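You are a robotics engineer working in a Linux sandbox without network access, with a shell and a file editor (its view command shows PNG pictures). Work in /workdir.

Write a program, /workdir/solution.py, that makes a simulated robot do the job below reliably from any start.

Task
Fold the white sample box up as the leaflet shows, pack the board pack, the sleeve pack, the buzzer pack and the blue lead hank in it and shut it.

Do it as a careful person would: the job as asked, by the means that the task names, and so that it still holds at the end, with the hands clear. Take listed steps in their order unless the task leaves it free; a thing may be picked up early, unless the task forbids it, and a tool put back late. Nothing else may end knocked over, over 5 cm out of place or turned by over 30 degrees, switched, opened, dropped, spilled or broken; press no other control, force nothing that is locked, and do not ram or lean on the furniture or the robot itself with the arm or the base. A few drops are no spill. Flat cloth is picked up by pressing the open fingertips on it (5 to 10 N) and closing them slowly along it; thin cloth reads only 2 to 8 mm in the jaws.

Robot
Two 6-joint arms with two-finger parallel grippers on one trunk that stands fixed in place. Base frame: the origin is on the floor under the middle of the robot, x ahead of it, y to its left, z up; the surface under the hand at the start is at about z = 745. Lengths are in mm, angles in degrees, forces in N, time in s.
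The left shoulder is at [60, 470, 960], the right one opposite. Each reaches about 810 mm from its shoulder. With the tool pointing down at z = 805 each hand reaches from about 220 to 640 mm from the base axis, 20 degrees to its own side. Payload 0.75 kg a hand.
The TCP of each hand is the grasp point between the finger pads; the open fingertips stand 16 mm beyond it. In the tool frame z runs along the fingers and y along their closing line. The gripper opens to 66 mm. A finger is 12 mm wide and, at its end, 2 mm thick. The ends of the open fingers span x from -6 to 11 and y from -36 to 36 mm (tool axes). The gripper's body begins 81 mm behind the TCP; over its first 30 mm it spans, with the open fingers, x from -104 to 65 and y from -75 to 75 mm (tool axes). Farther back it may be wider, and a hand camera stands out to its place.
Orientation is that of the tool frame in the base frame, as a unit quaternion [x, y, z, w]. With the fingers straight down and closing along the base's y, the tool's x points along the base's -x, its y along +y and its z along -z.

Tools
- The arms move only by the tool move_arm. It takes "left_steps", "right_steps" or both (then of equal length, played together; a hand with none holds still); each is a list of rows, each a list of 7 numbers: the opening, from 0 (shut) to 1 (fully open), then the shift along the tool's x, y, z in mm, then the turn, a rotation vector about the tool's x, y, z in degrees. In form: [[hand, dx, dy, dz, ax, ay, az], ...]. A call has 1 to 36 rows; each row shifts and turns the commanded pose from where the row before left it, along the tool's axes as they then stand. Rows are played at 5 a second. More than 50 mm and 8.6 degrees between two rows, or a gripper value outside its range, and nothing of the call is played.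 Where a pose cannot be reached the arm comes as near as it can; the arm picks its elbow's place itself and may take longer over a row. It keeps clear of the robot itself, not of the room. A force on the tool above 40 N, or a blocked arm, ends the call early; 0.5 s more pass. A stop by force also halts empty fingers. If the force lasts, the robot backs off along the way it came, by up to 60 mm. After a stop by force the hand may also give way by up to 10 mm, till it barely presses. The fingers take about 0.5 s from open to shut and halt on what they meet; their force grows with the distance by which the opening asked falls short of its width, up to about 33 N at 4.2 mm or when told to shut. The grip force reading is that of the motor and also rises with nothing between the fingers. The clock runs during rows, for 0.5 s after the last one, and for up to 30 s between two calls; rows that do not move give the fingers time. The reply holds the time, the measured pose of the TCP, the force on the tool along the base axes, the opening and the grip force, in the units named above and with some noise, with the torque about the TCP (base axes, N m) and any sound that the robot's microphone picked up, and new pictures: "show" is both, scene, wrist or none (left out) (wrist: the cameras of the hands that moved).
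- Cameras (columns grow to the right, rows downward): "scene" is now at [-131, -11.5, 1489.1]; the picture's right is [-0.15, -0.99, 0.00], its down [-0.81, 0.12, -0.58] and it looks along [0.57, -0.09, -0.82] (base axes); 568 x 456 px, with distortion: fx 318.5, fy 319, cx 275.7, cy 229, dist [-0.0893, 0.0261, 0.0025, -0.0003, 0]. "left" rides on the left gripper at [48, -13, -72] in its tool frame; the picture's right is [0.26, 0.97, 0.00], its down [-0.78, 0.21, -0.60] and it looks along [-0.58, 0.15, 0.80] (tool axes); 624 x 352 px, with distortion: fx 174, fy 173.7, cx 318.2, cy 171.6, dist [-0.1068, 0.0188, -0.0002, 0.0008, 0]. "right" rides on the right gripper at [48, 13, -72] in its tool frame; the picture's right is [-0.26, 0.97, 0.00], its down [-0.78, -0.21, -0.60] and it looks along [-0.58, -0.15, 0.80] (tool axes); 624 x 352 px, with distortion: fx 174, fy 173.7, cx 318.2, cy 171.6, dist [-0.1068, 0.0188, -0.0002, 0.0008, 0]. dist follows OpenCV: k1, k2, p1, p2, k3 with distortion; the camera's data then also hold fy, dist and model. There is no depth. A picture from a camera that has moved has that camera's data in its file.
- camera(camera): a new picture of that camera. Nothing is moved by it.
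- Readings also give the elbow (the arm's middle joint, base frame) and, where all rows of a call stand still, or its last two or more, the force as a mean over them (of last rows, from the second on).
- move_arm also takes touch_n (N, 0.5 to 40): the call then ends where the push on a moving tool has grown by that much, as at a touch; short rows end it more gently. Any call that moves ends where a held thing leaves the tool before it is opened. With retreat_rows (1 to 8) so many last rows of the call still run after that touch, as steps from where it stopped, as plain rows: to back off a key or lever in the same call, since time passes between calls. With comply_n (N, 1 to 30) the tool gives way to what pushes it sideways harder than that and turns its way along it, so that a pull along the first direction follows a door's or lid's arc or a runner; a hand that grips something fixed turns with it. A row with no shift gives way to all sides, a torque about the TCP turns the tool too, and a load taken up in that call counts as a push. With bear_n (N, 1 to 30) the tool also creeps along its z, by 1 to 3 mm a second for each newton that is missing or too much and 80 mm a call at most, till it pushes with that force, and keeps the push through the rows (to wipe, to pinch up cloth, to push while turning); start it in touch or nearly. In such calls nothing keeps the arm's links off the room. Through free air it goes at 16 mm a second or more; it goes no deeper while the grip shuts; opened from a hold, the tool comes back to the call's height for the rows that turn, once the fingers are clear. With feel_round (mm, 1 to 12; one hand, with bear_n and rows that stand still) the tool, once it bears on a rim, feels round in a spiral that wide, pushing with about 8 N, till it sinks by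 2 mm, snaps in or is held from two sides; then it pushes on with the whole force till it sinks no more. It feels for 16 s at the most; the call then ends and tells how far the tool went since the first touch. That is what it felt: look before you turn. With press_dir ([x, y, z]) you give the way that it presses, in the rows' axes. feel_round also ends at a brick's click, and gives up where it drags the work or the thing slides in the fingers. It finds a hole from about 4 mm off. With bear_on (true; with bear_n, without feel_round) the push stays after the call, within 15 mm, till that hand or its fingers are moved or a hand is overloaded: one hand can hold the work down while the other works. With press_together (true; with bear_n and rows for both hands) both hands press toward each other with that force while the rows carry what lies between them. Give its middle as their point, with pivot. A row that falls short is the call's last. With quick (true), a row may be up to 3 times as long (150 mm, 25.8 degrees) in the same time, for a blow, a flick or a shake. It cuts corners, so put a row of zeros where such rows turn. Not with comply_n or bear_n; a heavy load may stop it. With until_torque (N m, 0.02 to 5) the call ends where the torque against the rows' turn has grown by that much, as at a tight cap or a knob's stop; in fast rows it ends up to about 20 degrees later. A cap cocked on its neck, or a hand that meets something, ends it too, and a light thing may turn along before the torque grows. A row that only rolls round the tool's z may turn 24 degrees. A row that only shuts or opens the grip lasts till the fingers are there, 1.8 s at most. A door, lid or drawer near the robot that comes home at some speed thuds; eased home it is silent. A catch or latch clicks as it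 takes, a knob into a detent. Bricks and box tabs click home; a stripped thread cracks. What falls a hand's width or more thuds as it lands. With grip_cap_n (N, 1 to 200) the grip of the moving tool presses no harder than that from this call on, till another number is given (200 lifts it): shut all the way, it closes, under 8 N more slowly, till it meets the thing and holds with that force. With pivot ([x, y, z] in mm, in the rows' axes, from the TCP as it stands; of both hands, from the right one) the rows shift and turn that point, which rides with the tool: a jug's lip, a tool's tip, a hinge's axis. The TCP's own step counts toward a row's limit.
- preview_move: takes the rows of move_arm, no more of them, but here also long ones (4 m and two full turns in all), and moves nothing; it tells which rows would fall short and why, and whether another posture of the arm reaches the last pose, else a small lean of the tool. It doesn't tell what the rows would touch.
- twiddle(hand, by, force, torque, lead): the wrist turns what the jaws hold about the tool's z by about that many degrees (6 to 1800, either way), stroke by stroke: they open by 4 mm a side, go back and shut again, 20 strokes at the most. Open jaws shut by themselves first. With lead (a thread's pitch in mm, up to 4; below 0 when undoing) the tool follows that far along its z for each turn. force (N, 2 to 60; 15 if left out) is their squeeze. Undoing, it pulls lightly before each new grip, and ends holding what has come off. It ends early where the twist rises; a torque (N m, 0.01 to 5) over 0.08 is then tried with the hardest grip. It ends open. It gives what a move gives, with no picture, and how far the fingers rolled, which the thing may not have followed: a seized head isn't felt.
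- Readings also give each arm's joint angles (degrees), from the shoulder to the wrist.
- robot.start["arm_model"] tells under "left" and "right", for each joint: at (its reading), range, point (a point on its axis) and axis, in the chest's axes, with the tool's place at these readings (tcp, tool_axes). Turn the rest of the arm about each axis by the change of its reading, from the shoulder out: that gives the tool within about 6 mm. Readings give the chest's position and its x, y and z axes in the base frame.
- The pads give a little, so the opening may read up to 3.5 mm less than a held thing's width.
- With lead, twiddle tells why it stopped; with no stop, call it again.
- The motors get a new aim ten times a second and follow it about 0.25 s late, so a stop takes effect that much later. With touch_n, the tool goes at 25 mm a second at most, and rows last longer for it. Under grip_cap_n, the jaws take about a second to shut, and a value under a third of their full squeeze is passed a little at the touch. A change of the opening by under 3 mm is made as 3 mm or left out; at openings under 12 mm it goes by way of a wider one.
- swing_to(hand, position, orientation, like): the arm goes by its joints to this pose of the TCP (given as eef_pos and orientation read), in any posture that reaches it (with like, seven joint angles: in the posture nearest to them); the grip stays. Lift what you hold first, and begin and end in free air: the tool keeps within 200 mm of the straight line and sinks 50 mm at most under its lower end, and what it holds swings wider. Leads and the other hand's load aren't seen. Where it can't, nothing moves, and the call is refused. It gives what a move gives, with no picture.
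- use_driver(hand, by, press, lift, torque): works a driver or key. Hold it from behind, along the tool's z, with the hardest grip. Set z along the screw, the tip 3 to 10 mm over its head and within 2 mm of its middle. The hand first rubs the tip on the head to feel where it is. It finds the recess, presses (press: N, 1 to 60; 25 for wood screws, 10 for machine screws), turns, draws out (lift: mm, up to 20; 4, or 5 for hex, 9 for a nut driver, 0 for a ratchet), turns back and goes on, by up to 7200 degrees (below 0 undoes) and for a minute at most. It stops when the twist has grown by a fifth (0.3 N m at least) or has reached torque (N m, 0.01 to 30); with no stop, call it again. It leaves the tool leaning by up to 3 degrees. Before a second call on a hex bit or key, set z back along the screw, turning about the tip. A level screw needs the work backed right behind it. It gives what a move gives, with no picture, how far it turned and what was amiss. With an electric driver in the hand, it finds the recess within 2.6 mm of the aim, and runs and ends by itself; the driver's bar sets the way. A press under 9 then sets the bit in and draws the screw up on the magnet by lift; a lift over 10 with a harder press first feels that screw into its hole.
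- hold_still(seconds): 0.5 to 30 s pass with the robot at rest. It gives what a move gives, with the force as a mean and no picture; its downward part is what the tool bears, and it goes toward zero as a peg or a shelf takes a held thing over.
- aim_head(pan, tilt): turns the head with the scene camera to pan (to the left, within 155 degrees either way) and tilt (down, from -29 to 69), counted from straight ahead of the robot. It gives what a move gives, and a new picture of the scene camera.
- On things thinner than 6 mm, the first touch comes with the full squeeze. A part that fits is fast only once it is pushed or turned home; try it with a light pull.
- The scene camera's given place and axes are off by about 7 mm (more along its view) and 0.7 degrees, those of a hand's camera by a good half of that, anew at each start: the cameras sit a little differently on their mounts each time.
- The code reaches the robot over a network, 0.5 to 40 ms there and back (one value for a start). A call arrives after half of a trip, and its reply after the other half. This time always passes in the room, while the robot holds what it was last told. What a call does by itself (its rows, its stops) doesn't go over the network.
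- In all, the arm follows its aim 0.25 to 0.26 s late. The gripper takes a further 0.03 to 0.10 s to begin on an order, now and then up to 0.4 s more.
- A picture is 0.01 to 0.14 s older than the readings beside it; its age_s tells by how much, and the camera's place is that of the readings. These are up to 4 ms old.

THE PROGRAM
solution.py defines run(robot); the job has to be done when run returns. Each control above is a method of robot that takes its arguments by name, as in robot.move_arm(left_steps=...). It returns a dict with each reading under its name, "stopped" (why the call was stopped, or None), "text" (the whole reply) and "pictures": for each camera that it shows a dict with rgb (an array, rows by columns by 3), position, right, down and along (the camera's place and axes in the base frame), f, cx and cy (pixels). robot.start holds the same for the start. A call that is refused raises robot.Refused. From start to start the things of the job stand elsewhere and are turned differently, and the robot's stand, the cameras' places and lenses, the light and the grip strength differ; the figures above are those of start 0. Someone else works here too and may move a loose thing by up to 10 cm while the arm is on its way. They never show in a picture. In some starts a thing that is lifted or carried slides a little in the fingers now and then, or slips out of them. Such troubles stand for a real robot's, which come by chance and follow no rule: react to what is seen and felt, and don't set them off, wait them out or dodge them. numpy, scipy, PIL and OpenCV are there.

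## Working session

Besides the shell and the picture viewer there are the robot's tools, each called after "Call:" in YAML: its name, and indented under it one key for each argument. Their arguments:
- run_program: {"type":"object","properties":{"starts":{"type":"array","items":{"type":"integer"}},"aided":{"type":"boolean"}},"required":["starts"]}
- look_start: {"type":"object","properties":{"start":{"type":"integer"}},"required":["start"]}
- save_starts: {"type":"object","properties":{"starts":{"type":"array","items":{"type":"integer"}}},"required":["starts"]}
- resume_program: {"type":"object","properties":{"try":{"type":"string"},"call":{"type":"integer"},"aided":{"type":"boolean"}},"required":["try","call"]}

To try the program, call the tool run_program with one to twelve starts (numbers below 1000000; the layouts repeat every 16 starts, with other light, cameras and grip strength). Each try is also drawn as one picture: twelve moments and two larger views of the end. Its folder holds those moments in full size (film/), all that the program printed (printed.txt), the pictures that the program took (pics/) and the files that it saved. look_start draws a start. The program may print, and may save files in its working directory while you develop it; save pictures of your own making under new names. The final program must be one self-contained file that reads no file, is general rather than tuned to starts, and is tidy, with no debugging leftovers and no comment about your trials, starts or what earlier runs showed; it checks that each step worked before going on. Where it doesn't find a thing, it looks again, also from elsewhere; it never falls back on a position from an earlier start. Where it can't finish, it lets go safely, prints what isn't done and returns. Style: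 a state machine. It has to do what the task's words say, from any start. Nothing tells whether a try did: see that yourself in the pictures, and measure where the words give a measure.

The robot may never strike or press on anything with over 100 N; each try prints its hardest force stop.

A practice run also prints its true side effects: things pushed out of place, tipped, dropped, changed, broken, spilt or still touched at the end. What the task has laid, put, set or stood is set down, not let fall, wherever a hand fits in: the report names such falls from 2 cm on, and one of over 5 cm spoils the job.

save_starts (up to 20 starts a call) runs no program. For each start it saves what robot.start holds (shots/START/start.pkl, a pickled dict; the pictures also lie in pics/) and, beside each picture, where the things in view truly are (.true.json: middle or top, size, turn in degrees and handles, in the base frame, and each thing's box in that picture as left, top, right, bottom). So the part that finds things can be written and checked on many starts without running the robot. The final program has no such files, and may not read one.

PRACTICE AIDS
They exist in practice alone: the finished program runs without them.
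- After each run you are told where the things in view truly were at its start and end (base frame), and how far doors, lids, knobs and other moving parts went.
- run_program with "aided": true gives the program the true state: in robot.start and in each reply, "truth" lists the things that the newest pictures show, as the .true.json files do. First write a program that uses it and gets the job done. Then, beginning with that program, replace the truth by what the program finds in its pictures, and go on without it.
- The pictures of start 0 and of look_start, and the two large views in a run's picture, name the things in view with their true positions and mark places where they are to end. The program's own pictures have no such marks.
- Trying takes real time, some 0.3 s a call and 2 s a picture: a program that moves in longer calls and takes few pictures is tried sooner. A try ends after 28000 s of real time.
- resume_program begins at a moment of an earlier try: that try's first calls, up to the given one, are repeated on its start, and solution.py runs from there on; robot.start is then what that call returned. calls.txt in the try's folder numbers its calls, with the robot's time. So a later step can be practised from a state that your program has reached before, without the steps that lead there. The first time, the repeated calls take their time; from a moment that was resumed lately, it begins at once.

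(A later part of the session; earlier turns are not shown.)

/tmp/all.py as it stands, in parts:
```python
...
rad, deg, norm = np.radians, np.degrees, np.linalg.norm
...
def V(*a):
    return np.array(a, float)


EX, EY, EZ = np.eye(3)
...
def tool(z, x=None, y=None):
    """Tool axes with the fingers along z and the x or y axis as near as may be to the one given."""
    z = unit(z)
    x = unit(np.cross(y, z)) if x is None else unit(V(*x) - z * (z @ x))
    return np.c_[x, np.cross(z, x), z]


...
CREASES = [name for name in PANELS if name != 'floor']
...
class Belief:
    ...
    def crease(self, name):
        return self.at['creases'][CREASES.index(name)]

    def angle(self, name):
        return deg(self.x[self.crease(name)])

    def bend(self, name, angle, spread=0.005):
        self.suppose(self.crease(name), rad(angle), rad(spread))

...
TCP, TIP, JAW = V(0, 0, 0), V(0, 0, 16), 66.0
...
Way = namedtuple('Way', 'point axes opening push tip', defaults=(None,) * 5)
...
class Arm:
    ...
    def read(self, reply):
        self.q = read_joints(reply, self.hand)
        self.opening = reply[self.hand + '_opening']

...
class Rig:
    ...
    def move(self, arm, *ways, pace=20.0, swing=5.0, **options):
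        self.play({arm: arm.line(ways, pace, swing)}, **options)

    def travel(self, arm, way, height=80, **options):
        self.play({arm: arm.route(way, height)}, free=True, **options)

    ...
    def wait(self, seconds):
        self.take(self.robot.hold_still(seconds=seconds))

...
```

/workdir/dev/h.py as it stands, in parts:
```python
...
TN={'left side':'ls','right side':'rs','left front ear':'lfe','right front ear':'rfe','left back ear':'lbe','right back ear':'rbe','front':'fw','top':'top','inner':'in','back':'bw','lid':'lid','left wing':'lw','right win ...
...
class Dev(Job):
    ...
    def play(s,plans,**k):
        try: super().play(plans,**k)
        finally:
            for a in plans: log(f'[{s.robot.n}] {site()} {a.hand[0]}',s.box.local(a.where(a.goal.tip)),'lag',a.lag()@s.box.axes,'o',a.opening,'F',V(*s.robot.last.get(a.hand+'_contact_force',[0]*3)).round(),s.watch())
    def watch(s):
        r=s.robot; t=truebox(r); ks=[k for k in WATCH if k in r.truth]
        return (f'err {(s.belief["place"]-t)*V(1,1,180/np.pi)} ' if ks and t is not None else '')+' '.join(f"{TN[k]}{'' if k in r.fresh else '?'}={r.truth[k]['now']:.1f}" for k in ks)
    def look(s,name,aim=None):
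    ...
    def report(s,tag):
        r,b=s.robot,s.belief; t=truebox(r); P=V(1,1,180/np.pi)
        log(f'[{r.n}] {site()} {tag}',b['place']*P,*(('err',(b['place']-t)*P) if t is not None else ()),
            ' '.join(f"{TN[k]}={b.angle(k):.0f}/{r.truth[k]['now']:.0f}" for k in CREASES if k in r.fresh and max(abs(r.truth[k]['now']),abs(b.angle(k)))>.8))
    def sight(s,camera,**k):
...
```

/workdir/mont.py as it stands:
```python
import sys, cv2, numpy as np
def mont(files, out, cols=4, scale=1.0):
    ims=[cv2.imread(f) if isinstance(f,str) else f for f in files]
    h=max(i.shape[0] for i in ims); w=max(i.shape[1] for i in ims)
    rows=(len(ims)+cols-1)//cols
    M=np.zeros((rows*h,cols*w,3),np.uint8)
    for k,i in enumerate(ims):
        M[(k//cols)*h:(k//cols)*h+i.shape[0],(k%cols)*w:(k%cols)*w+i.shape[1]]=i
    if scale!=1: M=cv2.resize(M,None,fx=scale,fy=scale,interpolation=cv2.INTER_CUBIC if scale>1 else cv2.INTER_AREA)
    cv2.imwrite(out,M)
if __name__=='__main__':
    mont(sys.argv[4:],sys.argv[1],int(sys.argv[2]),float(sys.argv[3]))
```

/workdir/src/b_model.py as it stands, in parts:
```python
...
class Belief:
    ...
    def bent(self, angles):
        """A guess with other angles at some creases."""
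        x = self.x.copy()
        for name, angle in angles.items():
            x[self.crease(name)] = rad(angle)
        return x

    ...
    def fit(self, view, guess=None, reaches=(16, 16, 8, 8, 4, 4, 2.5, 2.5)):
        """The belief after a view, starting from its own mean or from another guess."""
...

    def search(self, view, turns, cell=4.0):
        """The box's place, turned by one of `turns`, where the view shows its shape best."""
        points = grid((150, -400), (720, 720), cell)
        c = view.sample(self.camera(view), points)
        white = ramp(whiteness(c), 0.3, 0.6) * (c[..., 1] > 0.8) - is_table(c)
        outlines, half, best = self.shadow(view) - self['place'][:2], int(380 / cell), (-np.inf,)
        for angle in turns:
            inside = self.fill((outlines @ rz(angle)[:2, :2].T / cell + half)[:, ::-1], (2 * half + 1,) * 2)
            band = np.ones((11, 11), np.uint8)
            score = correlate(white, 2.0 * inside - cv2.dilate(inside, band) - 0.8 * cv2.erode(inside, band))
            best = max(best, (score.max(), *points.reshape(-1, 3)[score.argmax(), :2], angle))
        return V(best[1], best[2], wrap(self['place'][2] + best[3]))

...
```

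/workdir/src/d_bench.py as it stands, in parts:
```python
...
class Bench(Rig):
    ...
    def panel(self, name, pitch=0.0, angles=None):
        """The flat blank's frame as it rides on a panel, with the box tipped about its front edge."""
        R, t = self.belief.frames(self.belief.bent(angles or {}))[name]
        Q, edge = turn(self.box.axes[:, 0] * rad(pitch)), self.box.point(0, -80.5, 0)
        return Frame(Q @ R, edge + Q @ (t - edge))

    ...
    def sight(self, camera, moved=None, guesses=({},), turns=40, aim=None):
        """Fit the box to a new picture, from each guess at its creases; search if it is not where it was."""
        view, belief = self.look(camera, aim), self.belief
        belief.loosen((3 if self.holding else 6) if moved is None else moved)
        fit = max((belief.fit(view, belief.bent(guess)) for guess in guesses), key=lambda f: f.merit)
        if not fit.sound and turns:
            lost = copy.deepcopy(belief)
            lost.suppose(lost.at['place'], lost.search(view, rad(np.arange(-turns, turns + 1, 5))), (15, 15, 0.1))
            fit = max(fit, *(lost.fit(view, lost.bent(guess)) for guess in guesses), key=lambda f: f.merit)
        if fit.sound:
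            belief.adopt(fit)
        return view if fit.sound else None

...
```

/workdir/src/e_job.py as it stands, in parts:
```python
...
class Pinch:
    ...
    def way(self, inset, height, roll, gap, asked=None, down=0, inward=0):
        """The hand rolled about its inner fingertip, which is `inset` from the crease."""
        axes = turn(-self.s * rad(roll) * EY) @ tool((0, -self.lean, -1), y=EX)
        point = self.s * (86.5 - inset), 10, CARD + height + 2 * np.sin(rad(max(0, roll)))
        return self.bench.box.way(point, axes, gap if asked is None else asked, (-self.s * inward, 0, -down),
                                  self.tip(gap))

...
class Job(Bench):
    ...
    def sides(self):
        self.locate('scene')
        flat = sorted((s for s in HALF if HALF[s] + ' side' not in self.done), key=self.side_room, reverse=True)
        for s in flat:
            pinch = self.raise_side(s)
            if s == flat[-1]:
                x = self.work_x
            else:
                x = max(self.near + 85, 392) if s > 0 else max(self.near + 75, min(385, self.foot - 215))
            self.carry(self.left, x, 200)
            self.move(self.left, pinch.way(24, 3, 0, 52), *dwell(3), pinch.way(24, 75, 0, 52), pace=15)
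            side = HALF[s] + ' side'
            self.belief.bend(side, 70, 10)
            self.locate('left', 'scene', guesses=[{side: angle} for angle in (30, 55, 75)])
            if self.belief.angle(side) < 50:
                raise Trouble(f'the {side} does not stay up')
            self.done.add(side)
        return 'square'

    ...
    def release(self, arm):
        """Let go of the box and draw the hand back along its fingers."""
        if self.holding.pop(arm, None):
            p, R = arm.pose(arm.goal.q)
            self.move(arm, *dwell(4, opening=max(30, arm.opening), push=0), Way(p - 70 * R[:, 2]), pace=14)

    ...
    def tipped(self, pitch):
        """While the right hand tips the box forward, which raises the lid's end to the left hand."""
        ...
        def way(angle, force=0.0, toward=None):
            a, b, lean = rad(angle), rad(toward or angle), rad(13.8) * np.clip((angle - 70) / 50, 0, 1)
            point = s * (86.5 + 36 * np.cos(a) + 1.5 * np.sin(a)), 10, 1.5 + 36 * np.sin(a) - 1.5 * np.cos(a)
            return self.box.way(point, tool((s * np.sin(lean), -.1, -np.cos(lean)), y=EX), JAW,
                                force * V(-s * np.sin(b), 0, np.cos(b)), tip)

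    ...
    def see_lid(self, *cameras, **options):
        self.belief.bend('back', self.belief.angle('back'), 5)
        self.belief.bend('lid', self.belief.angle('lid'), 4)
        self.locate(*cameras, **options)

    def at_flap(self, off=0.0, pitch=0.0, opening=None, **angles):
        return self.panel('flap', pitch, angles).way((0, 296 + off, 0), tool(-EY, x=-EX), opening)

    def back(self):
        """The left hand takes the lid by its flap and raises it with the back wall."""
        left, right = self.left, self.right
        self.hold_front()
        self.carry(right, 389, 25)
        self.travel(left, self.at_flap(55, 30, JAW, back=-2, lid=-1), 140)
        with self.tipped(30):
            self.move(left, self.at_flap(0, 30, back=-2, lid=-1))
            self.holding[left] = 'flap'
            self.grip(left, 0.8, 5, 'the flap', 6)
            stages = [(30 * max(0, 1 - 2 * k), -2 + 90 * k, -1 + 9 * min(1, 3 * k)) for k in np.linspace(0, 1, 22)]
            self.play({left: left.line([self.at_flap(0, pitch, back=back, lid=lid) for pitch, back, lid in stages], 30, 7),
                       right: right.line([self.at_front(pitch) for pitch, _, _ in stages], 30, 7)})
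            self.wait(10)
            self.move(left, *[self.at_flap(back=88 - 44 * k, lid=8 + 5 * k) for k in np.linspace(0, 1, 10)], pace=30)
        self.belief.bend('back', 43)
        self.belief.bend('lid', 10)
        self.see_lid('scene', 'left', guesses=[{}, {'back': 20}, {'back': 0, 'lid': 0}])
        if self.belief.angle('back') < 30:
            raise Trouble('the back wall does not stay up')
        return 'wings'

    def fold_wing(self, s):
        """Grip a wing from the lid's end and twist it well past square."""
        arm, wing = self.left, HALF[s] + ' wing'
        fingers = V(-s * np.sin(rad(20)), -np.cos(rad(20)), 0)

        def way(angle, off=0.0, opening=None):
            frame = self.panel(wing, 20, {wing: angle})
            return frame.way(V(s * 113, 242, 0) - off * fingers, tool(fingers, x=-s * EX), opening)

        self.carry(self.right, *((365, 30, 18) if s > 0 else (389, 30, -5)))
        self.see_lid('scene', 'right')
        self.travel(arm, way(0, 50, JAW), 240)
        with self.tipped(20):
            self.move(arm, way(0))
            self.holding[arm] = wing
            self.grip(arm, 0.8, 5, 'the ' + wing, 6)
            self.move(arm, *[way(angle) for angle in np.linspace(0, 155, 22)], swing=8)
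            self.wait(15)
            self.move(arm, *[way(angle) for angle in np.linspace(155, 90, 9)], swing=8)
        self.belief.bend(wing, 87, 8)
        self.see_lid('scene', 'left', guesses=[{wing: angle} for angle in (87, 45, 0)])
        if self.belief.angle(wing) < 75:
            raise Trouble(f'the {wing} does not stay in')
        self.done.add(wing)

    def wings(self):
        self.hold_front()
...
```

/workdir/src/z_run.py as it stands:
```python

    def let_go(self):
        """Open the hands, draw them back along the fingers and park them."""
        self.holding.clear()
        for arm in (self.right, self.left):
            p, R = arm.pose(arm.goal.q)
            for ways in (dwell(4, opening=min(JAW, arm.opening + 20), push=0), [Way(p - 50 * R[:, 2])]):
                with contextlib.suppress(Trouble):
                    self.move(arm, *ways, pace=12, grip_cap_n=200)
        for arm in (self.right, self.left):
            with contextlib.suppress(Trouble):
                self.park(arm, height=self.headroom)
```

```bash
cd /workdir && cut -c1-240 runs/048_start2/log.txt | sed 's/ F \[[^]]*\]//; s/ rbe=[^ ]*//; s/ rfe=[^ ]*//; s/ lbe=[^ ]*//; s/ lfe=[^ ]*//' | tail -n +7
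```

```text
[184] roll:1313 r [  8.7 -78.6  21. ] lag [1.3 2.8 5. ] o 8.4 err [0.5 2.9 1.1] bw=0.1 lid?=0.1 flap?=0.0 lw?=0.0 rw?=0.1
[185] slide_home:1319 r [  8.6 -78.9  21.2] lag [1.4 3.1 4.8] o 8.4 err [0.5 2.9 1.1] bw=0.2 lid?=0.1 flap?=0.0 lw?=0.0 rw?=0.1
[186] slide_home:1322 r [  8.5 -78.9  21.5] lag [1.5 3.1 4.5] o 8.7 err [0.5 2.9 1.1] bw=0.2 lid?=0.1 flap?=0.0 lw?=0.0 rw?=0.1
[187] slide_home:1323 r [  8.8 -78.4  19.6] lag [1.2 2.6 0.4] o 8.7 err [0.5 2.9 1.1] bw=-0.0 lid?=0.1 flap?=0.0 lw?=0.0 rw?=0.1
[188] slide_home:1322 r [  8.8 -78.5  19.4] lag [1.2 2.7 0.6] o 8.7 err [0.5 2.9 1.1] bw=0.0 lid?=0.1 flap?=0.0 lw?=0.0 rw?=0.1
[189] slide_home:1323 r [  8.9 -78.5  13.9] lag [1.1 2.7 0.1] o 8.7 err [0.5 2.9 1.1] bw=0.0 lid?=0.1 flap?=0.0 lw?=0.0 rw?=0.1
   HEARD 190 click, click
[190] slide_home:1322 r [  8.9 -78.4  13.7] lag [1.1 2.6 0.3] o 8.7 err [0.5 2.9 1.1] bw=0.0 lid?=0.1 flap?=0.0 lw?=0.0 rw?=0.1
[191] slide_home:1323 r [  8.9 -78.6  11.9] lag [ 1.1  2.8 -3.9] o 8.7 err [0.5 2.9 1.1] bw=0.0 lid?=0.1 flap?=0.0 lw?=0.0 rw?=0.1
[192] slide_home:1324 r [ 10.5 -77.1  91.5] lag [-0.5  1.3  3.5] o 24.7 err [0.5 2.9 1.1] bw=0.0 lid?=0.1 flap?=0.0 lw?=0.0 rw?=0.1
[193] see_front:1270 SEE right (72, 2) [371.8  23.3  -1.3] err [-3.   2.3  0.1] fw=86/90 top=80/79 in=100/100 rs=91/90 ls=90/90
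== back: call 194 t=481
[195] release:1169 l [-82.6  58.2  88.2] lag [-0.1  1.7  0.5] o 29.6 err [-3.   2.3  0.1] bw=0.0 lid?=0.1 flap?=0.0 lw=0.0 rw?=0.1
[196] hold_front:1150 r [ -0.2 -76.3  79.1] lag [0.2 0.6 2.4] o 39.5 err [-3.   2.3  0.1] bw=0.0 lid?=0.1 flap?=0.0 lw=0.0 rw?=0.1
[197] hold_front:1150 SEE right (63, 3) [369.1  20.   -1.5] err [-5.7 -1.  -0.1] fw=90/90 top=81/79 in=99/100 rs=91/90 ls=90/90
[198] hold_front:1151 r [  0.6 -76.   20.5] lag [-0.6  0.3  1. ] o 39.5 err [-5.7 -1.  -0.1] bw=0.0 lid?=0.1 flap?=0.0 lw?=0.0 rw?=0.1
[199] hold_front:1152 r [  0.9 -76.2  19.8] lag [-0.9  0.5  1.7] o 8.4 err [-5.3  0.4 -0.5] bw=-0.0 lid?=0.1 flap?=0.0 lw?=0.0 rw?=0.1
[200] carry:838 r [ 21.3 -71.3  20.6] lag [0.4 1.2 0.9] o 8.4 err [-23.5  -4.2  -1.9] bw=0.0 lid?=0.1 flap?=0.0 lw?=0.0 rw?=0.1
[201] back:1359 l [ -1.8 298.1 205.2] lag [1.8 0.8 0.1] o 65.7 err [-5.2  0.2 -0.5] bw=0.0 lid?=0.1 flap?=0.0 lw?=0.0 rw?=0.1
[202] tipped:1183 r [  0.9 -86.9  18.6] lag [-0.9 -0.2  2.4] o 8.4 err [-2.6  8.5 -1.3] bw?=0.0 lid=-0.8 flap=0.1 lw?=0.0 rw?=0.1
[203] back:1361 l [ -1.7 251.9 180.3] lag [ 1.7 -2.1  0.1] o 65.7 err [-3.9  9.  -1. ] bw?=0.0 lid=-0.8 flap=0.1 lw=0.0 rw?=0.1
[204] back:1363 l [ -2.1 250.3 179.3] lag [ 2.1 -0.5  1.1] o 1.9 err [-4.2  9.8 -0.9] bw?=0.0 lid=-1.2 flap=0.3 lw=0.0 rw?=0.1
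[205] back:1365 l [  3.5  65.2 219.5] lag [-3.5 -1.7 -2. ] o 1.9 err [-6.3  2.  -0.6] bw?=0.0 lid=12.3 flap=-0.1 lw=0.0 rw?=0.1
[205] back:1365 r [  2.4 -77.9  20.4] lag [-2.4  2.2  1.1] o 8.4 err [-6.3  2.  -0.6] bw?=0.0 lid=12.3 flap=-0.1 lw=0.0 rw?=0.1
[207] back:1368 l [  2.3 206.  178.9] lag [-2.3  0.2 -2.8] o 1.9 err [-6.4  1.3 -0.4] bw?=0.0 lid=2.9 flap=2.2 lw=0.0 rw?=0.1
[208] release:1169 l [  0.4 245.  234.7] lag [-0.4 -0.7  0.1] o 29.6 err [-6.4  0.8 -0.4] bw?=0.0 lid?=2.9 flap=1.4 lw?=0.0 rw?=0.1
[209] back:1371 SEE scene (171, 9) [391.6  23.8  -1.1] err [-3.8 -0.4 -1.4] fw=90/90 top=81/80 in=99/101 bw=28/38 flap=0/1 rs=91/90 ls=90/90
TROUBLE in back call 209: the back wall does not stay up [1373]
[210] exp peek [391.6  23.8  -1.1] err [-3.8 -0.4 -1.4] fw=90/90 top=81/80 in=99/101 bw=28/38 flap=0/1 rs=91/90 ls=90/90
[211] exp peek [391.6  23.8  -1.1] err [-3.8 -0.4 -1.4] fw=90/90 top=81/80 in=99/101 bw=28/38 flap=0/1 rs=91/90 ls=90/90
[212] exp peek [391.6  23.8  -1.1] err [-3.8 -0.4 -1.4] fw=90/90 top=81/80 in=99/101 bw=28/38 flap=0/1 rs=91/90 ls=90/90
[213] let_go:1505 r [  0.6 -75.1  20. ] lag [-1.8  0.6  1.5] o 28.1 err [-3.8 -0.4 -1.4] bw=37.7 lid?=2.9 flap=1.4 lw?=0.0 rw?=0.1
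[214] let_go:1505 r [-11.1 -75.3  68.6] lag [0.1 0.7 1.9] o 28.1 err [-3.8 -0.4 -1.4] bw=37.7 lid?=2.9 flap=1.4 lw?=0.0 rw?=0.1
[215] let_go:1505 l [ -6.4 246.9 236.5] lag [-0.9 -1.5 -1.7] o 49.8 err [-3.8 -0.4 -1.4] bw=37.7 lid?=2.9 flap=1.4 lw?=0.0 rw?=0.1
[216] let_go:1505 l [ -7.3 272.3 277.1] lag [-0.4  0.4 -0.3] o 49.8 err [-3.8 -0.4 -1.4] bw=37.7 lid?=2.9 flap=1.4 lw?=0.0 rw?=0.1
[217] park:735 r [ -89.9 -456.6  216.7] lag [-3.2  1.  -1.7] o 66.1 err [-3.7 -0.5 -1.4] bw=37.7 lid=-0.2 flap=1.4 lw=0.0 rw=0.2
[218] park:735 l [-109.5  402.7  215.8] lag [ 0.3  1.6 -0.8] o 65.7 err [-3.7 -0.2 -1.4] bw=37.7 lid=-0.2 flap=1.4 lw=0.0 rw=0.2
```

```bash
cd /workdir && python3 - <<'EOF'
p='src/e_job.py'; s=open(p).read()
s=s.replace('''    def at_flap(self, off=0.0, pitch=0.0, opening=None, **angles):
        return self.panel('flap', pitch, angles).way((0, 296 + off, 0), tool(-EY, x=-EX), opening)
''','''    def at_flap(self, off=0.0, pitch=0.0, opening=None, push=0.0, **angles):
        return self.panel('flap', pitch, angles).way((0, 296 + off, 0), tool(-EY, x=-EX), opening, -push * EY)
''')
s=s.replace('''            self.wait(10)
            self.move(left, *[self.at_flap(back=88 - 44 * k, lid=8 + 5 * k) for k in np.linspace(0, 1, 10)], pace=30)
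        self.belief.bend('back', 43)
        self.belief.bend('lid', 10)
''','''            self.wait(15)
            self.move(left, self.at_flap(back=88, lid=16), pace=8)
            self.move(left, *[self.at_flap(push=10 * np.sin(np.pi * k), back=88 - 50 * k, lid=16 + 44 * k)
                              for k in np.linspace(0, 1, 12)])
            self.wait(4)
            self.move(left, *[self.at_flap(back=38 + 3 * k, lid=60 - 38 * k) for k in np.linspace(0, 1, 8)], pace=30)
        self.belief.bend('back', 41)
        self.belief.bend('lid', 22)
''')
open(p,'w').write(s)
p='dev/h.py'; s=open(p).read()
s=s.replace("""' '.join(f"{TN[k]}={b.angle(k):.0f}/{r.truth[k]['now']:.0f}" for k in CREASES if k in r.fresh and max(abs(r.truth[k]['now']),abs(b.angle(k)))>.8))""",
"""' '.join(f"{TN[k]}={b.angle(k):.0f}/{r.truth[k]['now']:.0f}" for k in CREASES if k in r.truth and (abs(r.truth[k]['now']-b.angle(k))>3.5 or b.cov[b.crease(k),b.crease(k)]>rad(1.5)**2 or k in WATCH and b.angle(k))))""")
s=s.replace("""'F',V(*s.robot.last.get(a.hand+'_contact_force',[0]*3)).round(),s.watch())""","""s.watch())""")
s=s.replace("""(f'err {(s.belief["place"]-t)*V(1,1,180/np.pi)} ' if ks and t is not None else '')+""","")
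s=s.replace("""{r.truth[k]['now']:.1f}" for k in ks)""","""{r.truth[k]['now']:.0f}" for k in ks if abs(r.truth[k]['now'])>.5)""")
open(p,'w').write(s)
EOF
```

```text
(no output)
```

Call:
resume_program:
  try: "048_start2"
  call: 194
  aided: true

```text
start 2: the program ran to its end; ended at 583 s after 36 calls; force stops 0; side effects: none; picture: runs/049_start2/film.png
truly, at the start (base frame, mm): white sample box middle [463.0, 227.0, 746.0], turned 8.0 degrees; board pack middle [607.0, -44.0, 755.0], turned -72.0 degrees; white sample box inside top [463.0, 229.0, 748.0], turned 8.0 degrees; sleeve pack middle [318.0, -6.0, 754.0], turned -167.0 degrees; buzzer pack middle [394.0, -221.0, 754.0], turned 146.0 degrees; blue lead hank middle [426.0, -139.0, 755.0], turned -144.0 degrees; white sample box left front ear middle [366.0, 107.0, 746.0], turned to -0.0 degrees (shut 90.0, open 0.0); white sample box left side middle [352.0, 211.0, 746.0], turned to 0.0 degrees (shut 90.0, open 0.0); white sample box front wall middle [477.0, 123.0, 746.0], turned to -0.0 degrees (shut 90.0, open 0.0); white sample box left back ear middle [338.0, 315.0, 746.0], turned to 0.0 degrees (shut 90.0, open 0.0); white sample box wall top middle [481.0, 94.0, 746.0], turned to -0.0 degrees (shut 90.0, open 0.0); white sample box inner wall middle [485.0, 66.0, 746.0], turned to -0.0 degrees (shut 90.0, open 0.0); white sample box back wall middle [448.0, 331.0, 746.0], turned to -0.0 degrees (shut 90.0, open 0.0); white sample box right front ear middle [588.0, 138.0, 746.0], turned to -0.0 degrees (shut 90.0, open 0.0); white sample box left lid wing middle [334.0, 418.0, 746.0], turned to 0.0 degrees (shut 90.0, open 0.0); white sample box right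 side middle [574.0, 242.0, 746.0], turned to 0.0 degrees (shut 90.0, open 0.0)
truly, at the end (base frame, mm): white sample box middle [368.0, 25.0, 746.0], turned 16.0 degrees; board pack middle [339.0, -274.0, 755.0], turned 1.0 degrees; white sample box inside top [368.0, 26.0, 748.0], turned 16.0 degrees; sleeve pack middle [499.0, -204.0, 754.0], turned 174.0 degrees; buzzer pack middle [394.0, -221.0, 754.0], turned 146.0 degrees; blue lead hank middle [485.0, -268.0, 755.0], turned -179.0 degrees; white sample box lid flap middle [312.0, 219.0, 925.0], turned to -1.4 degrees (shut 90.0, open 0.0); white sample box lid middle [325.0, 174.0, 842.0], turned to 25.0 degrees (shut 90.0, open 0.0); white sample box right lid wing middle [408.0, 183.0, 854.0], turned to 88.3 degrees (shut 90.0, open 0.0); white sample box left lid wing middle [227.0, 148.0, 844.0], turned to 0.0 degrees (shut 90.0, open 0.0); white sample box back wall middle [340.0, 121.0, 762.0], turned to 36.2 degrees (shut 90.0, open 0.0); white sample box right back ear middle [402.0, 115.0, 772.0], turned to 87.2 degrees (shut 90.0, open 0.0); white sample box left back ear middle [291.0, 83.0, 772.0], turned to 85.9 degrees (shut 90.0, open 0.0); white sample box wall top middle [389.0, -48.0, 798.0], turned to 78.2 degrees (shut 90.0, open 0.0); white sample box front wall middle [390.0, -51.0, 772.0], turned to 89.6 degrees (shut 90.0, open 0.0); white sample box inner wall middle [388.0, -45.0, 774.0], turned to 100.8 degrees (shut 90.0, open 0.0)
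truly, parts that move: white sample box left front ear turns from 90 (shut) to 0 (open) degrees: -0 at the start, -0 to 89.6 on the way, 89.6 at the end; white sample box left side turns from 90 (shut) to 0 (open) degrees: 0 at the start, 0 to 90.1 on the way, 89.6 at the end; white sample box front wall turns from 90 (shut) to 0 (open) degrees: -0 at the start, -0 to 90 on the way, 89.6 at the end; white sample box left back ear turns from 90 (shut) to 0 (open) degrees: 0 at the start, 0 to 86 on the way, 85.9 at the end; white sample box wall top turns from 90 (shut) to 0 (open) degrees: -0 at the start, -0 to 92 on the way, 78.2 at the end; white sample box inner wall turns from 90 (shut) to 0 (open) degrees: -0 at the start, -0 to 111.1 on the way, 100.8 at the end; white sample box back wall turns from 90 (shut) to 0 (open) degrees: -0 at the start, -0.3 to 37.8 on the way, 36.2 at the end; white sample box right front ear turns from 90 (shut) to 0 (open) degrees: -0 at the start, -0 to 89.6 on the way, 89.6 at the end
TROUBLE in wings call 222: the left arm does not reach [ 426.  114. 1027.] [1409, 1392, 1187, 1169, 728, 656]
ended at wings t 583 calls 230 real 61
```

```bash
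cd /workdir && cut -c1-240 runs/049_start2/log.txt | tail -n +11 | grep -v "let_go\|park\|peek"
```

```text
[205] back:1365 l [  2.5  65.  218.7] lag [-2.5 -1.5 -1.2] o 1.9 lid=12
[205] back:1365 r [  1.4 -78.3  20.4] lag [-1.4  2.6  1.1] o 8.4 lid=12
[207] back:1368 l [  3.8  42.1 216.2] lag [-3.8 -1.4 -2.6] o 1.9 lid=11 flap=2
[208] back:1369 l [  1.6  98.  198.7] lag [-1.6 -1.7 -1.4] o 1.9 lid=60 flap=1
[210] back:1372 l [  0.5 193.  182.8] lag [-0.5 -0.1 -0. ] o 1.9 lid=25
[211] release:1169 l [  0.4 225.4 244.3] lag [-0.4 -0.8  0.9] o 29.6 lid?=25
[212] back:1375 SEE scene (184, 5) [391.7  25.5   0.1] err [-2.9  0.7 -0.2] bw=36/38 lid=27/25
== wings: call 213 t=535
[214] carry:838 r [ -4.6 -69.4  21. ] lag [-1.3  0.6  0.5] o 8.4 bw?=38 lid?=25
[215] fold_wing:1390 SEE scene (148, 14) [366.   29.9  17.3] err [-2.   1.6 -0.5] bw=38/38 lid=25/25
[216] fold_wing:1391 l [130.5 115.2 255.3] lag [-0.4 -0.3  1.7] o 65.7 bw=38 lid?=25
[217] tipped:1183 r [  0.1 -84.9  20.8] lag [-0.1  1.5  1. ] o 8.4 bw?=38 lid?=25
[218] fold_wing:1393 l [114.5 108.7 208.6] lag [-1.5  0.7  1.7] o 65.7 bw?=38 lid=25
[219] fold_wing:1395 l [113.  108.  208.3] lag [0.  1.3 2. ] o 1.9 bw?=38 lid=25
[220] fold_wing:1396 l [ 59.4  97.8 212.6] lag [-5.5 -1.5 -0.8] o 2.3 bw?=38 lid=24 flap=-15 rw=147
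[222] fold_wing:1398 l [ 82.1  77.9 214.1] lag [-0.1  0.7 -0.1] o 1.9 bw?=38 lid=30 flap=-1 rw=89
TROUBLE in wings call 222: the left arm does not reach [ 426.  114. 1027.] [1409, 1392, 1187, 1169, 728, 656]
```

```bash
cd /workdir && python3 - <<'EOF'
p='src/e_job.py'; s=open(p).read()
s=s.replace("Way(p - 70 * R[:, 2]), pace=14)","Way(p - 55 * R[:, 2]), pace=14)")
s=s.replace("frame = self.panel(wing, 20, {wing: angle})","frame = self.panel(wing, pitch, {wing: angle})")
s=s.replace("""        self.see_lid('scene', 'right')
        self.travel(arm, way(0, 50, JAW), 240)
        with self.tipped(20):""","""        self.see_lid('scene', 'right')
        pitch = np.clip(74 - self.belief.angle('back') - self.belief.angle('lid'), 0, 30)
        self.travel(arm, way(0, 50, JAW), 240)
        with self.tipped(pitch):""")
s=s.replace("""        self.belief.bend('back', 41)
        self.belief.bend('lid', 22)""","""        self.belief.bend('back', 37)
        self.belief.bend('lid', 25)""")
s=s.replace("self.at_flap(back=38 + 3 * k, lid=60 - 38 * k)","self.at_flap(back=38, lid=60 - 35 * k)")
open(p,'w').write(s)
EOF
python3 dev/dryrun.py 0,13,14 finished back | grep -v "lid': [0-9], .*lid"
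```

```text
layout 0
layout 13
layout 14
```

Call:
resume_program:
  try: "049_start2"
  call: 213
  aided: true

```text
start 2: the program ran to its end; ended at 632 s after 33 calls; force stops 0; side effects: none; picture: runs/050_start2/film.png
truly, at the start (base frame, mm): white sample box middle [463.0, 227.0, 746.0], turned 8.0 degrees; board pack middle [607.0, -44.0, 755.0], turned -72.0 degrees; white sample box inside top [463.0, 229.0, 748.0], turned 8.0 degrees; sleeve pack middle [318.0, -6.0, 754.0], turned -167.0 degrees; buzzer pack middle [394.0, -221.0, 754.0], turned 146.0 degrees; blue lead hank middle [426.0, -139.0, 755.0], turned -144.0 degrees; white sample box left front ear middle [366.0, 107.0, 746.0], turned to -0.0 degrees (shut 90.0, open 0.0); white sample box left side middle [352.0, 211.0, 746.0], turned to 0.0 degrees (shut 90.0, open 0.0); white sample box front wall middle [477.0, 123.0, 746.0], turned to -0.0 degrees (shut 90.0, open 0.0); white sample box left back ear middle [338.0, 315.0, 746.0], turned to 0.0 degrees (shut 90.0, open 0.0); white sample box wall top middle [481.0, 94.0, 746.0], turned to -0.0 degrees (shut 90.0, open 0.0); white sample box inner wall middle [485.0, 66.0, 746.0], turned to -0.0 degrees (shut 90.0, open 0.0); white sample box back wall middle [448.0, 331.0, 746.0], turned to -0.0 degrees (shut 90.0, open 0.0); white sample box right front ear middle [588.0, 138.0, 746.0], turned to -0.0 degrees (shut 90.0, open 0.0); white sample box left lid wing middle [334.0, 418.0, 746.0], turned to 0.0 degrees (shut 90.0, open 0.0); white sample box right side middle [574.0, 242.0, 746.0], turned to 0.0 degrees (shut 90.0, open 0.0)
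truly, at the end (base frame, mm): white sample box middle [393.0, 29.0, 746.0], turned -3.0 degrees; board pack middle [339.0, -274.0, 755.0], turned 1.0 degrees; white sample box inside top [393.0, 30.0, 748.0], turned -3.0 degrees; sleeve pack middle [499.0, -204.0, 754.0], turned 174.0 degrees; buzzer pack middle [394.0, -221.0, 754.0], turned 146.0 degrees; blue lead hank middle [485.0, -268.0, 755.0], turned -179.0 degrees; white sample box lid flap middle [405.0, 225.0, 927.0], turned to -1.4 degrees (shut 90.0, open 0.0); white sample box left lid wing middle [319.0, 171.0, 854.0], turned to 88.5 degrees (shut 90.0, open 0.0); white sample box lid middle [402.0, 182.0, 842.0], turned to 28.8 degrees (shut 90.0, open 0.0); white sample box right lid wing middle [484.0, 161.0, 854.0], turned to 88.1 degrees (shut 90.0, open 0.0); white sample box left back ear middle [339.0, 110.0, 772.0], turned to 85.9 degrees (shut 90.0, open 0.0); white sample box back wall middle [399.0, 129.0, 761.0], turned to 34.8 degrees (shut 90.0, open 0.0); white sample box right back ear middle [455.0, 102.0, 772.0], turned to 87.3 degrees (shut 90.0, open 0.0); white sample box wall top middle [388.0, -47.0, 798.0], turned to 77.8 degrees (shut 90.0, open 0.0); white sample box front wall middle [388.0, -51.0, 772.0], turned to 89.6 degrees (shut 90.0, open 0.0); white sample box left side middle [306.0, 34.0, 772.0], turned to 89.6 degrees (shut 90.0, open 0.0)
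truly, parts that move: white sample box left front ear turns from 90 (shut) to 0 (open) degrees: -0 at the start, -0 to -0 on the way, -0 at the end; white sample box left side turns from 90 (shut) to 0 (open) degrees: 0 at the start, 0 to 89.6 on the way, 89.6 at the end; white sample box front wall turns from 90 (shut) to 0 (open) degrees: -0 at the start, -0 to 90.1 on the way, 89.6 at the end; white sample box left back ear turns from 90 (shut) to 0 (open) degrees: 0 at the start, 0 to 86 on the way, 85.9 at the end; white sample box wall top turns from 90 (shut) to 0 (open) degrees: -0 at the start, -0 to 79.9 on the way, 77.8 at the end; white sample box inner wall turns from 90 (shut) to 0 (open) degrees: -0 at the start, -0 to 101.8 on the way, 101.2 at the end; white sample box back wall turns from 90 (shut) to 0 (open) degrees: -0 at the start, -1.9 to 90.4 on the way, 34.8 at the end; white sample box right front ear turns from 90 (shut) to 0 (open) degrees: -0 at the start, -0 to -0 on the way, -0 at the end
TROUBLE in wings call 237: the left wing does not stay in [1410, 1403]
ended at wings t 632 calls 246 real 60
```

```bash
cd /workdir && cut -c1-240 runs/050_start2/log.txt | grep -v "let_go\|park\|peek"
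```

```text
[214] carry:838 r [ -4.7 -69.6  21. ] lag [-1.3  0.8  0.5] o 8.4 bw=38 lid?=25
[215] fold_wing:1390 SEE scene (149, 13) [365.7  29.6  17.5] err [-2.3  1.6 -0.5] bw=38/38 lid=26/25
[216] fold_wing:1392 l [129.8 154.1 222. ] lag [ 0.3 -0.3  0. ] o 65.7 bw=38 lid?=25
[217] tipped:1183 r [  0.1 -81.3  21.3] lag [-0.1  1.5  0.8] o 8.4 bw?=38 lid=25
[218] fold_wing:1394 l [114.1 140.  175.5] lag [-1.1  0.8  1.4] o 65.7 bw?=38 lid=25
[219] fold_wing:1396 l [113.2 139.4 173.8] lag [-0.2  1.4  3.1] o 1.9 bw?=38 lid=27
[220] fold_wing:1397 l [ 59.  130.6 179.9] lag [-5.1 -2.4  0.6] o 2.7 bw=39 lid=21 flap=-14 rw=147
[222] fold_wing:1399 l [ 82.6 110.4 185.4] lag [-0.6  0.5  0. ] o 1.9 bw?=39 lid=28 flap=-1 rw=89
[223] release:1169 l [ 81.3 106.6 238. ] lag [0.7 0.5 2.3] o 30.0 bw?=39 lid=28 flap=-1 rw=88
[224] tipped:1189 r [  0.2 -78.   22.8] lag [-0.2  2.3 -1.3] o 8.4 bw=36 lid?=28 flap=-1 rw=88
[225] fold_wing:1401 SEE scene (133, 8) [367.3  27.8  17.1] err [-4.3  0.2 -0.1] bw=37/36 lid=26/28 rw=91/88
[226] carry:838 r [ -6.4 -74.1  21.6] lag [-0.4  1.9 -0.1] o 8.4 bw?=36 lid=28 flap=-1 rw=88
[227] fold_wing:1390 SEE scene (158, 4) [388.4  30.1  -3.7] err [-3.5 -0.9 -0.3] bw=36/36 lid=27/28 rw=91/88
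[228] fold_wing:1392 l [-130.5  153.5  223.2] lag [ 0.4  1.  -0.7] o 65.7 bw=36 lid?=28 flap=-1 rw?=88
[229] tipped:1183 r [ -0.3 -80.3  21.3] lag [0.3 0.3 0.7] o 8.4 bw?=36 lid=28 flap=-1 rw?=88
[230] fold_wing:1394 l [-112.9  141.8  177.1] lag [-0.1 -0.3  0.1] o 65.7 bw?=36 lid=28 flap=-1 rw?=88
[231] fold_wing:1396 l [-112.3  142.   175.6] lag [-0.7 -0.5  1.7] o 1.9 bw?=36 lid=27 flap=-1 rw?=88
[232] fold_wing:1397 l [-54.7 128.4 180.2] lag [0.8 0.5 0.7] o 1.9 bw?=36 lid=28 flap=-15 lw=149 rw=88
[234] fold_wing:1399 l [-80.9 112.4 185.4] lag [-1.1 -0.7  0.4] o 1.9 bw?=36 lid=30 flap=-1 lw=89 rw?=88
[235] release:1169 l [-80.2 106.4 239.8] lag [-1.8  1.5  0.9] o 29.6 bw?=36 lid=30 flap=-1 lw=88 rw?=88
[236] tipped:1189 r [  0.5 -77.4  21.5] lag [-0.5  1.7  0. ] o 8.4 bw=35 lid?=30 flap=-1 lw=88 rw?=88
[237] fold_wing:1401 SEE scene (126, 4) [390.1  28.4  -3.2] err [-2.5  0.2  0.2] bw=35/35 lid=27/30 rw=90/88 lw=41/88
TROUBLE in wings call 237: the left wing does not stay in [1410, 1403]
```

```bash
cd /workdir && python3 - <<'EOF'
p='src/d_bench.py'; s=open(p).read()
s=s.replace("""        fit = max((belief.fit(view, belief.bent(guess)) for guess in guesses), key=lambda f: f.merit)
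""","""        fit = belief.best_fit(view, guesses)
""").replace("""fit = max(fit, *(lost.fit(view, lost.bent(guess)) for guess in guesses), key=lambda f: f.merit)""","""fit = max(fit, lost.best_fit(view, guesses), key=lambda f: f.merit)""")
open(p,'w').write(s)
p='src/b_model.py'; s=open(p).read()
s=s.replace('''    def search(self, view''','''    def best_fit(self, view, guesses):
        """The best of the fits from several guesses at the creases; the first stands unless another is clearly better."""
        fits = [self.fit(view, self.bent(guess)) for guess in guesses]
        return max(fits, key=lambda fit: fit.merit + 12 * (fit is fits[0]))

    def search(self, view''')
open(p,'w').write(s)
p='src/e_job.py'; s=open(p).read()
s=s.replace("for angle in (30, 55, 75)])","for angle in (75, 55, 30)])").replace("for angle in (87, 45, 0)])","for angle in (88, 30, 0)])").replace("self.belief.bend(wing, 87, 8)","self.belief.bend(wing, 88, 5)")
open(p,'w').write(s)
EOF
```

```text
(no output)
```

Call:
resume_program:
  try: "049_start2"
  call: 213
  aided: true

```text
start 2: the program ran to its end; ended at 793 s after 99 calls; force stops 0; side effects: none; picture: runs/051_start2/film.png
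truly, at the start (base frame, mm): white sample box middle [463.0, 227.0, 746.0], turned 8.0 degrees; board pack middle [607.0, -44.0, 755.0], turned -72.0 degrees; white sample box inside top [463.0, 229.0, 748.0], turned 8.0 degrees; sleeve pack middle [318.0, -6.0, 754.0], turned -167.0 degrees; buzzer pack middle [394.0, -221.0, 754.0], turned 146.0 degrees; blue lead hank middle [426.0, -139.0, 755.0], turned -144.0 degrees; white sample box left front ear middle [366.0, 107.0, 746.0], turned to -0.0 degrees (shut 90.0, open 0.0); white sample box left side middle [352.0, 211.0, 746.0], turned to 0.0 degrees (shut 90.0, open 0.0); white sample box front wall middle [477.0, 123.0, 746.0], turned to -0.0 degrees (shut 90.0, open 0.0); white sample box left back ear middle [338.0, 315.0, 746.0], turned to 0.0 degrees (shut 90.0, open 0.0); white sample box wall top middle [481.0, 94.0, 746.0], turned to -0.0 degrees (shut 90.0, open 0.0); white sample box inner wall middle [485.0, 66.0, 746.0], turned to -0.0 degrees (shut 90.0, open 0.0); white sample box back wall middle [448.0, 331.0, 746.0], turned to -0.0 degrees (shut 90.0, open 0.0); white sample box right front ear middle [588.0, 138.0, 746.0], turned to -0.0 degrees (shut 90.0, open 0.0); white sample box left lid wing middle [334.0, 418.0, 746.0], turned to 0.0 degrees (shut 90.0, open 0.0); white sample box right side middle [574.0, 242.0, 746.0], turned to 0.0 degrees (shut 90.0, open 0.0)
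truly, at the end (base frame, mm): white sample box middle [379.0, -21.0, 746.0], turned 0.0 degrees; board pack middle [419.0, 9.0, 758.0], turned 0.0 degrees; white sample box inside top [379.0, -20.0, 748.0], turned 0.0 degrees; sleeve pack middle [344.0, 5.0, 757.0], turned -179.0 degrees; blue lead hank middle [344.0, -50.0, 758.0], turned -180.0 degrees; white sample box wall top middle [380.0, -97.0, 798.0], turned to 77.8 degrees (shut 90.0, open 0.0); white sample box left front ear middle [322.0, -98.0, 772.0], turned to 89.6 degrees (shut 90.0, open 0.0); white sample box front wall middle [380.0, -101.0, 772.0], turned to 89.6 degrees (shut 90.0, open 0.0); white sample box inner wall middle [380.0, -93.0, 774.0], turned to 101.2 degrees (shut 90.0, open 0.0); white sample box lid flap middle [380.0, -89.0, 773.0], turned to 85.9 degrees (shut 90.0, open 0.0); white sample box left back ear middle [321.0, 54.0, 772.0], turned to 89.4 degrees (shut 90.0, open 0.0); white sample box back wall middle [379.0, 59.0, 772.0], turned to 87.6 degrees (shut 90.0, open 0.0)
truly, parts that move: white sample box left front ear turns from 90 (shut) to 0 (open) degrees: -0 at the start, -0 to 89.7 on the way, 89.6 at the end; white sample box left side turns from 90 (shut) to 0 (open) degrees: 0 at the start, 0 to 89.6 on the way, 89.6 at the end; white sample box front wall turns from 90 (shut) to 0 (open) degrees: -0 at the start, -0 to 90.1 on the way, 89.6 at the end; white sample box left back ear turns from 90 (shut) to 0 (open) degrees: 0 at the start, 0 to 90.1 on the way, 89.4 at the end; white sample box wall top turns from 90 (shut) to 0 (open) degrees: -0 at the start, -0 to 79.9 on the way, 77.8 at the end; white sample box inner wall turns from 90 (shut)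 to 0 (open) degrees: -0 at the start, -0 to 101.9 on the way, 101.2 at the end; white sample box back wall turns from 90 (shut) to 0 (open) degrees: -0 at the start, -0 to 90.5 on the way, 87.6 at the end; white sample box right front ear turns from 90 (shut) to 0 (open) degrees: -0 at the start, -0 to -0 on the way, -0 at the end
ended at finished t 793 calls 312 real 138
```

```bash
cd /workdir && cut -c1-240 runs/051_start2/log.txt | grep -v "let_go\|park\|peek" | tail -n +22 | sed 's/ lw?*=8[0-9] rw?*=8[0-9]//'
```

```text
[237] fold_wing:1406 SEE scene (105, 14) [390.   29.9  -4.1] err [-2.1  1.  -0.2] bw=35/38 lid=27/30 flap=0/-4 rw=91/88 lw=88/89
== flap: call 238 t=616
[239] flap:1421 l [  0.5 222.5 223.1] lag [-0.5  0.4  0.3] o 65.7 bw?=38 lid=29 flap=-4
[240] flap:1422 l [  0.5 200.  179.5] lag [-0.5 -0.5 -0.4] o 65.7 bw?=38 lid=29 flap=-4
[241] flap:1424 l [  0.2 199.2 177.6] lag [-0.2  0.3  1.6] o 1.9 bw?=38 lid=30 flap=-1
[242] flap:1425 l [  0.9 202.6 142. ] lag [-0.9 -0.1 -0.2] o 1.9 bw?=38 lid=34 flap=108
[243] flap:1426 l [  0.  180.1 178.5] lag [-0.   1.1  0.8] o 1.9 bw?=38 lid=32 flap=54
[244] release:1174 l [  0.6 155.9 227.4] lag [-0.6  0.2  0.9] o 29.6 bw?=38 lid=29 flap=54
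[245] flap:1429 SEE scene (152, 17) [390.5  30.2  -3.9] err [-2.6  0.   0. ] bw=32/38 lid=28/29 flap=53/54 rw=91/88 lw=88/89
== fill: call 246 t=634
[247] fill:1437 SEE scene (155, 19) [390.8  30.2  -3.8] err [-2.4 -0.3  0.3] bw=31/38 lid=29/29 flap=53/54 rw=91/88 lw=88/89
[248] carry:843 r [  -7.6 -116.6   21.7] lag [-0.3 -0.  -0.2] o 8.4 bw?=38 lid=28 flap=54
[249] release:1174 r [-13.7 -75.7  73.5] lag [-0.   0.2  2. ] o 30.4 bw?=38 lid=28 flap=54
[251] pick:911 r [ -41.4 -263.6   86.3] lag [ 0.4 -0.9 -1.3] o 66.1 bw?=31 lid=28 flap=54
    board  0.57 at [ 330.5 -273.5] 0 err [-8.5  0.5] -1 tilt 0 z 755.0
[253] pick:924 r [ -47.1 -263.5   36.8] lag [-0.4  0.  -0.8] o 66.1 bw?=31 lid=28 flap=54
[254] pick:925 r [ -48.1 -262.     4.9] lag [ 0.6 -1.5 -0.9] o 66.1 bw?=31 lid=28 flap=54
[255] pick:928 r [ -49.  -262.6    4.1] lag [ 1.5 -0.9 -0.1] o 41.0 bw?=31 lid=28 flap=54
[256] put:945 r [37.6 29.2 67.2] lag [0.4 0.8 2.6] o 41.0 bw=31 lid=28 flap?=54
[257] put:948 r [36.9 28.3 16.6] lag [1.1 1.7 2.2] o 41.0 bw=31 lid?=28 flap?=54
[258] put:949 r [37.9 29.9  5.1] lag [1.2 1.8 1.7] o 41.0 bw=31 lid?=28 flap?=54
[259] put:950 r [36.5 29.8 74.7] lag [1.5 0.2 3.1] o 49.0 bw=31 lid=28 flap?=54
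[260] fill:1448 SEE right (41, 5) [379.7 -11.7   0.1] err [-0.5 -1.9 -0. ] bw=31/31 lid=29/28 flap=53/54 rw=91/88 lw=88/89
[261] pick:911 r [ 116.6 -195.4   83.3] lag [ 0.2 -0.2  1.7] o 66.1 bw?=31 lid=28 flap=54
    sleeve 0.74 at [ 493.5 -204.5] 176 err [-5.5 -0.5] 2 tilt 0 z 754.0
[263] pick:924 r [ 113.4 -194.2   34.6] lag [-0.   1.2  1.4] o 66.1 bw=31 lid?=28 flap=54
[264] pick:925 r [ 111.9 -193.2    3.9] lag [1.4 0.1 0.1] o 66.1 bw=31 lid?=28 flap=54
[265] pick:928 r [ 112.8 -193.9    2. ] lag [0.6 0.9 2. ] o 38.8 bw=31 lid?=28 flap=54
[266] put:945 r [-37.8  29.6  64.8] lag [-0.2  0.4  1.2] o 38.8 bw=31 lid?=28 flap?=54
[267] put:948 r [-39.2  28.   14. ] lag [1.2 2.  1. ] o 38.8 bw=31 lid?=28 flap?=54
[268] put:949 r [-38.6  30.6   2.1] lag [1.8 1.3 0.9] o 38.8 bw=31 lid?=28 flap?=54
[269] put:950 r [-40.1  29.5  73.9] lag [2.1 0.5 0.1] o 46.7 bw=31 lid?=28 flap?=54
[270] fill:1448 SEE right ('FAIL', [(155, 19), (41, 5), (56, 22), (56, 23)]) [379.7 -11.7   0.1] err [-0.5 -4.7  0.1] bw=31/31 lid=29/28 flap=53/54 rw=91/88 lw=88/89
[271] fill:1448 SEE scene (159, 21) [377.   -9.5   0.9] err [-3.2 -2.5  0.9] bw=31/31 lid=29/28 flap=53/54 rw=91/88 lw=88/89
[272] pick:911 r [  11.3 -212.3   87.2] lag [ 0.5 -0.4 -2.2] o 65.7 bw?=31 lid?=28 flap=54
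    buzzer 0.73 at [ 387. -221.] 144 err [-7.  0.] -2 tilt 0 z 754.0
[274] pick:924 r [   6.4 -211.6   37.3] lag [ 0.4  0.  -1.3] o 65.7 bw?=31 lid?=28 flap=54
[275] pick:925 r [   5.6 -211.8    3.3] lag [1.2 0.2 0.7] o 65.7 bw=31 lid?=28 flap=54
[276] pick:928 r [   5.  -212.     2.7] lag [1.7 0.4 1.3] o 35.0 bw=31 lid?=28 flap=54
[277] put:945 r [ 36.3 -27.   64.1] lag [1.7 2.  1.9] o 35.0 bw=31 lid?=28 flap?=54
[278] put:948 r [ 37.5 -26.1  12.2] lag [0.5 1.1 2.8] o 35.0 bw=31 lid?=28 flap?=54
[279] put:949 r [ 38.1 -25.    3. ] lag [0.4 1.1 0. ] o 35.0 bw=31 lid?=28 flap?=54
[280] put:950 r [ 36.6 -25.3  71.5] lag [1.4 0.3 2.5] o 42.9 bw=31 lid?=28 flap?=54
[281] fill:1448 SEE right (36, 5) [377.4 -11.2  -0.2] err [-2.4 -1.2 -0.2] bw=31/31 lid=29/28 flap=53/54 rw=91/88 lw=88/89
[282] pick:911 r [ 100.7 -257.6   84.4] lag [ 2.1 -0.4  0.5] o 66.1 bw?=31 lid=27 flap=54
    blue l 0.58 at [ 479. -270.] 0 err [-6. -2.] -1 tilt 0 z 755.0
[284] pick:924 r [ 102.8 -258.5   35.8] lag [-0.4  0.   0.2] o 66.1 bw?=31 lid=27 flap=54
[285] pick:925 r [ 103.  -258.6    4.8] lag [-0.7  0.1 -0.8] o 66.1 bw?=31 lid=27 flap=54
[286] pick:928 r [ 101.2 -259.8    2.4] lag [1.2 1.3 1.6] o 35.0 bw?=31 lid=27 flap=54
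[287] put:945 r [-36.9 -26.7  65.1] lag [-0.1  1.7  0.9] o 35.0 bw=31 lid?=27 flap?=54
[288] put:948 r [-36.4 -25.4  14.6] lag [-0.6  0.4  0.4] o 35.0 bw=31 lid?=27 flap?=54
[289] put:949 r [-37.3 -25.8   2.1] lag [-0.3  1.3  0.9] o 35.0 bw=31 lid?=27 flap?=54
[290] put:950 r [-37.5 -25.9  73.4] lag [0.5 0.9 0.6] o 42.9 bw=31 lid?=27 flap?=54
[291] fill:1448 SEE right (87, 5) [374.7 -14.8  -0.1] err [-4.5 -1.6 -0.1] bw=31/31 lid=29/27 flap=53/54 rw=91/88 lw=88/89
== shut: call 292 t=715
[293] shut:1472 r [   1.1 -110.1   75.4] lag [-1.1  0.1 -0.4] o 0.0 bw=31 lid?=27 flap=54
[294] shut:1472 SEE right (55, 2) [376.7 -13.3  -0.4] err [-2.5 -0.1 -0.4] bw=31/31 lid=29/27 flap=53/54 rw=91/88 lw=88/89
[295] shut:1473 r [ -1.8 -84.   35.8] lag [1.8 2.  2.2] o 0.0 bw=31 lid=27 flap?=54
[296] shut:1474 SEE scene (165, 22) [376.7 -15.5   0.4] err [-2.5 -2.3  0.4] bw=29/31 lid=29/27 flap=53/54 rw=91/88 lw=88/89
[297] shut:1477 l [  0.5 287.9  70. ] lag [-0.5 -0.3 -0.3] o 65.7 bw?=31 lid=27 flap=54
[298] shut:1478 l [ -0.9 170.6  39.4] lag [ 0.9 -0.3 -0.1] o 65.7 bw=31 lid=27 flap?=54
[299] shut:1479 l [-1.  57.1 49.4] lag [ 1.  -1.9  5.4] o 65.7 bw=90 lid=70 flap=53
[300] shut:1483 r [  0.7 -71.2 101.4] lag [-0.7  0.7 -0.9] o 65.7 bw=90 lid=71 flap=53
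[301] shut:1485 l [ 0.6 79.4 43.4] lag [-0.6 -2.4  2.6] o 0.0 bw=90 lid=66 flap=53
[302] shut:1487 r [  1.3 -46.8  92.8] lag [-1.3  1.8  0.7] o 41.8 bw=90 lid=68 flap=111
[303] shut:1490 r [ -2.1 -49.5  71.5] lag [ 2.1 -0.5 -0. ] o 38.0 bw=90 lid=75 flap=115
[304] shut:1491 r [ -1.6 -65.9  55. ] lag [1.6 0.9 2. ] o 46.4 bw=90 lid=92 flap=88
[306] shut:1494 l [  1.2 139.7  70.4] lag [-1.2  0.3 -0.4] o 0.0 bw=89 lid=93 flap=87
[307] shut:1495 r [   0.6 -100.8  119.5] lag [-0.6  0.8  0.5] o 46.4 bw=88 lid=94 flap=86
== inspect: call 308 t=778
[311] inspect:1503 SEE scene (257, 4) [374.  -23.1  -0.3] err [-5.3 -2.1 -0.7] bw=83/88 lid=95/94 flap=88/86 rw=91/88 lw=88/88
== finished: call 312 t=793
```

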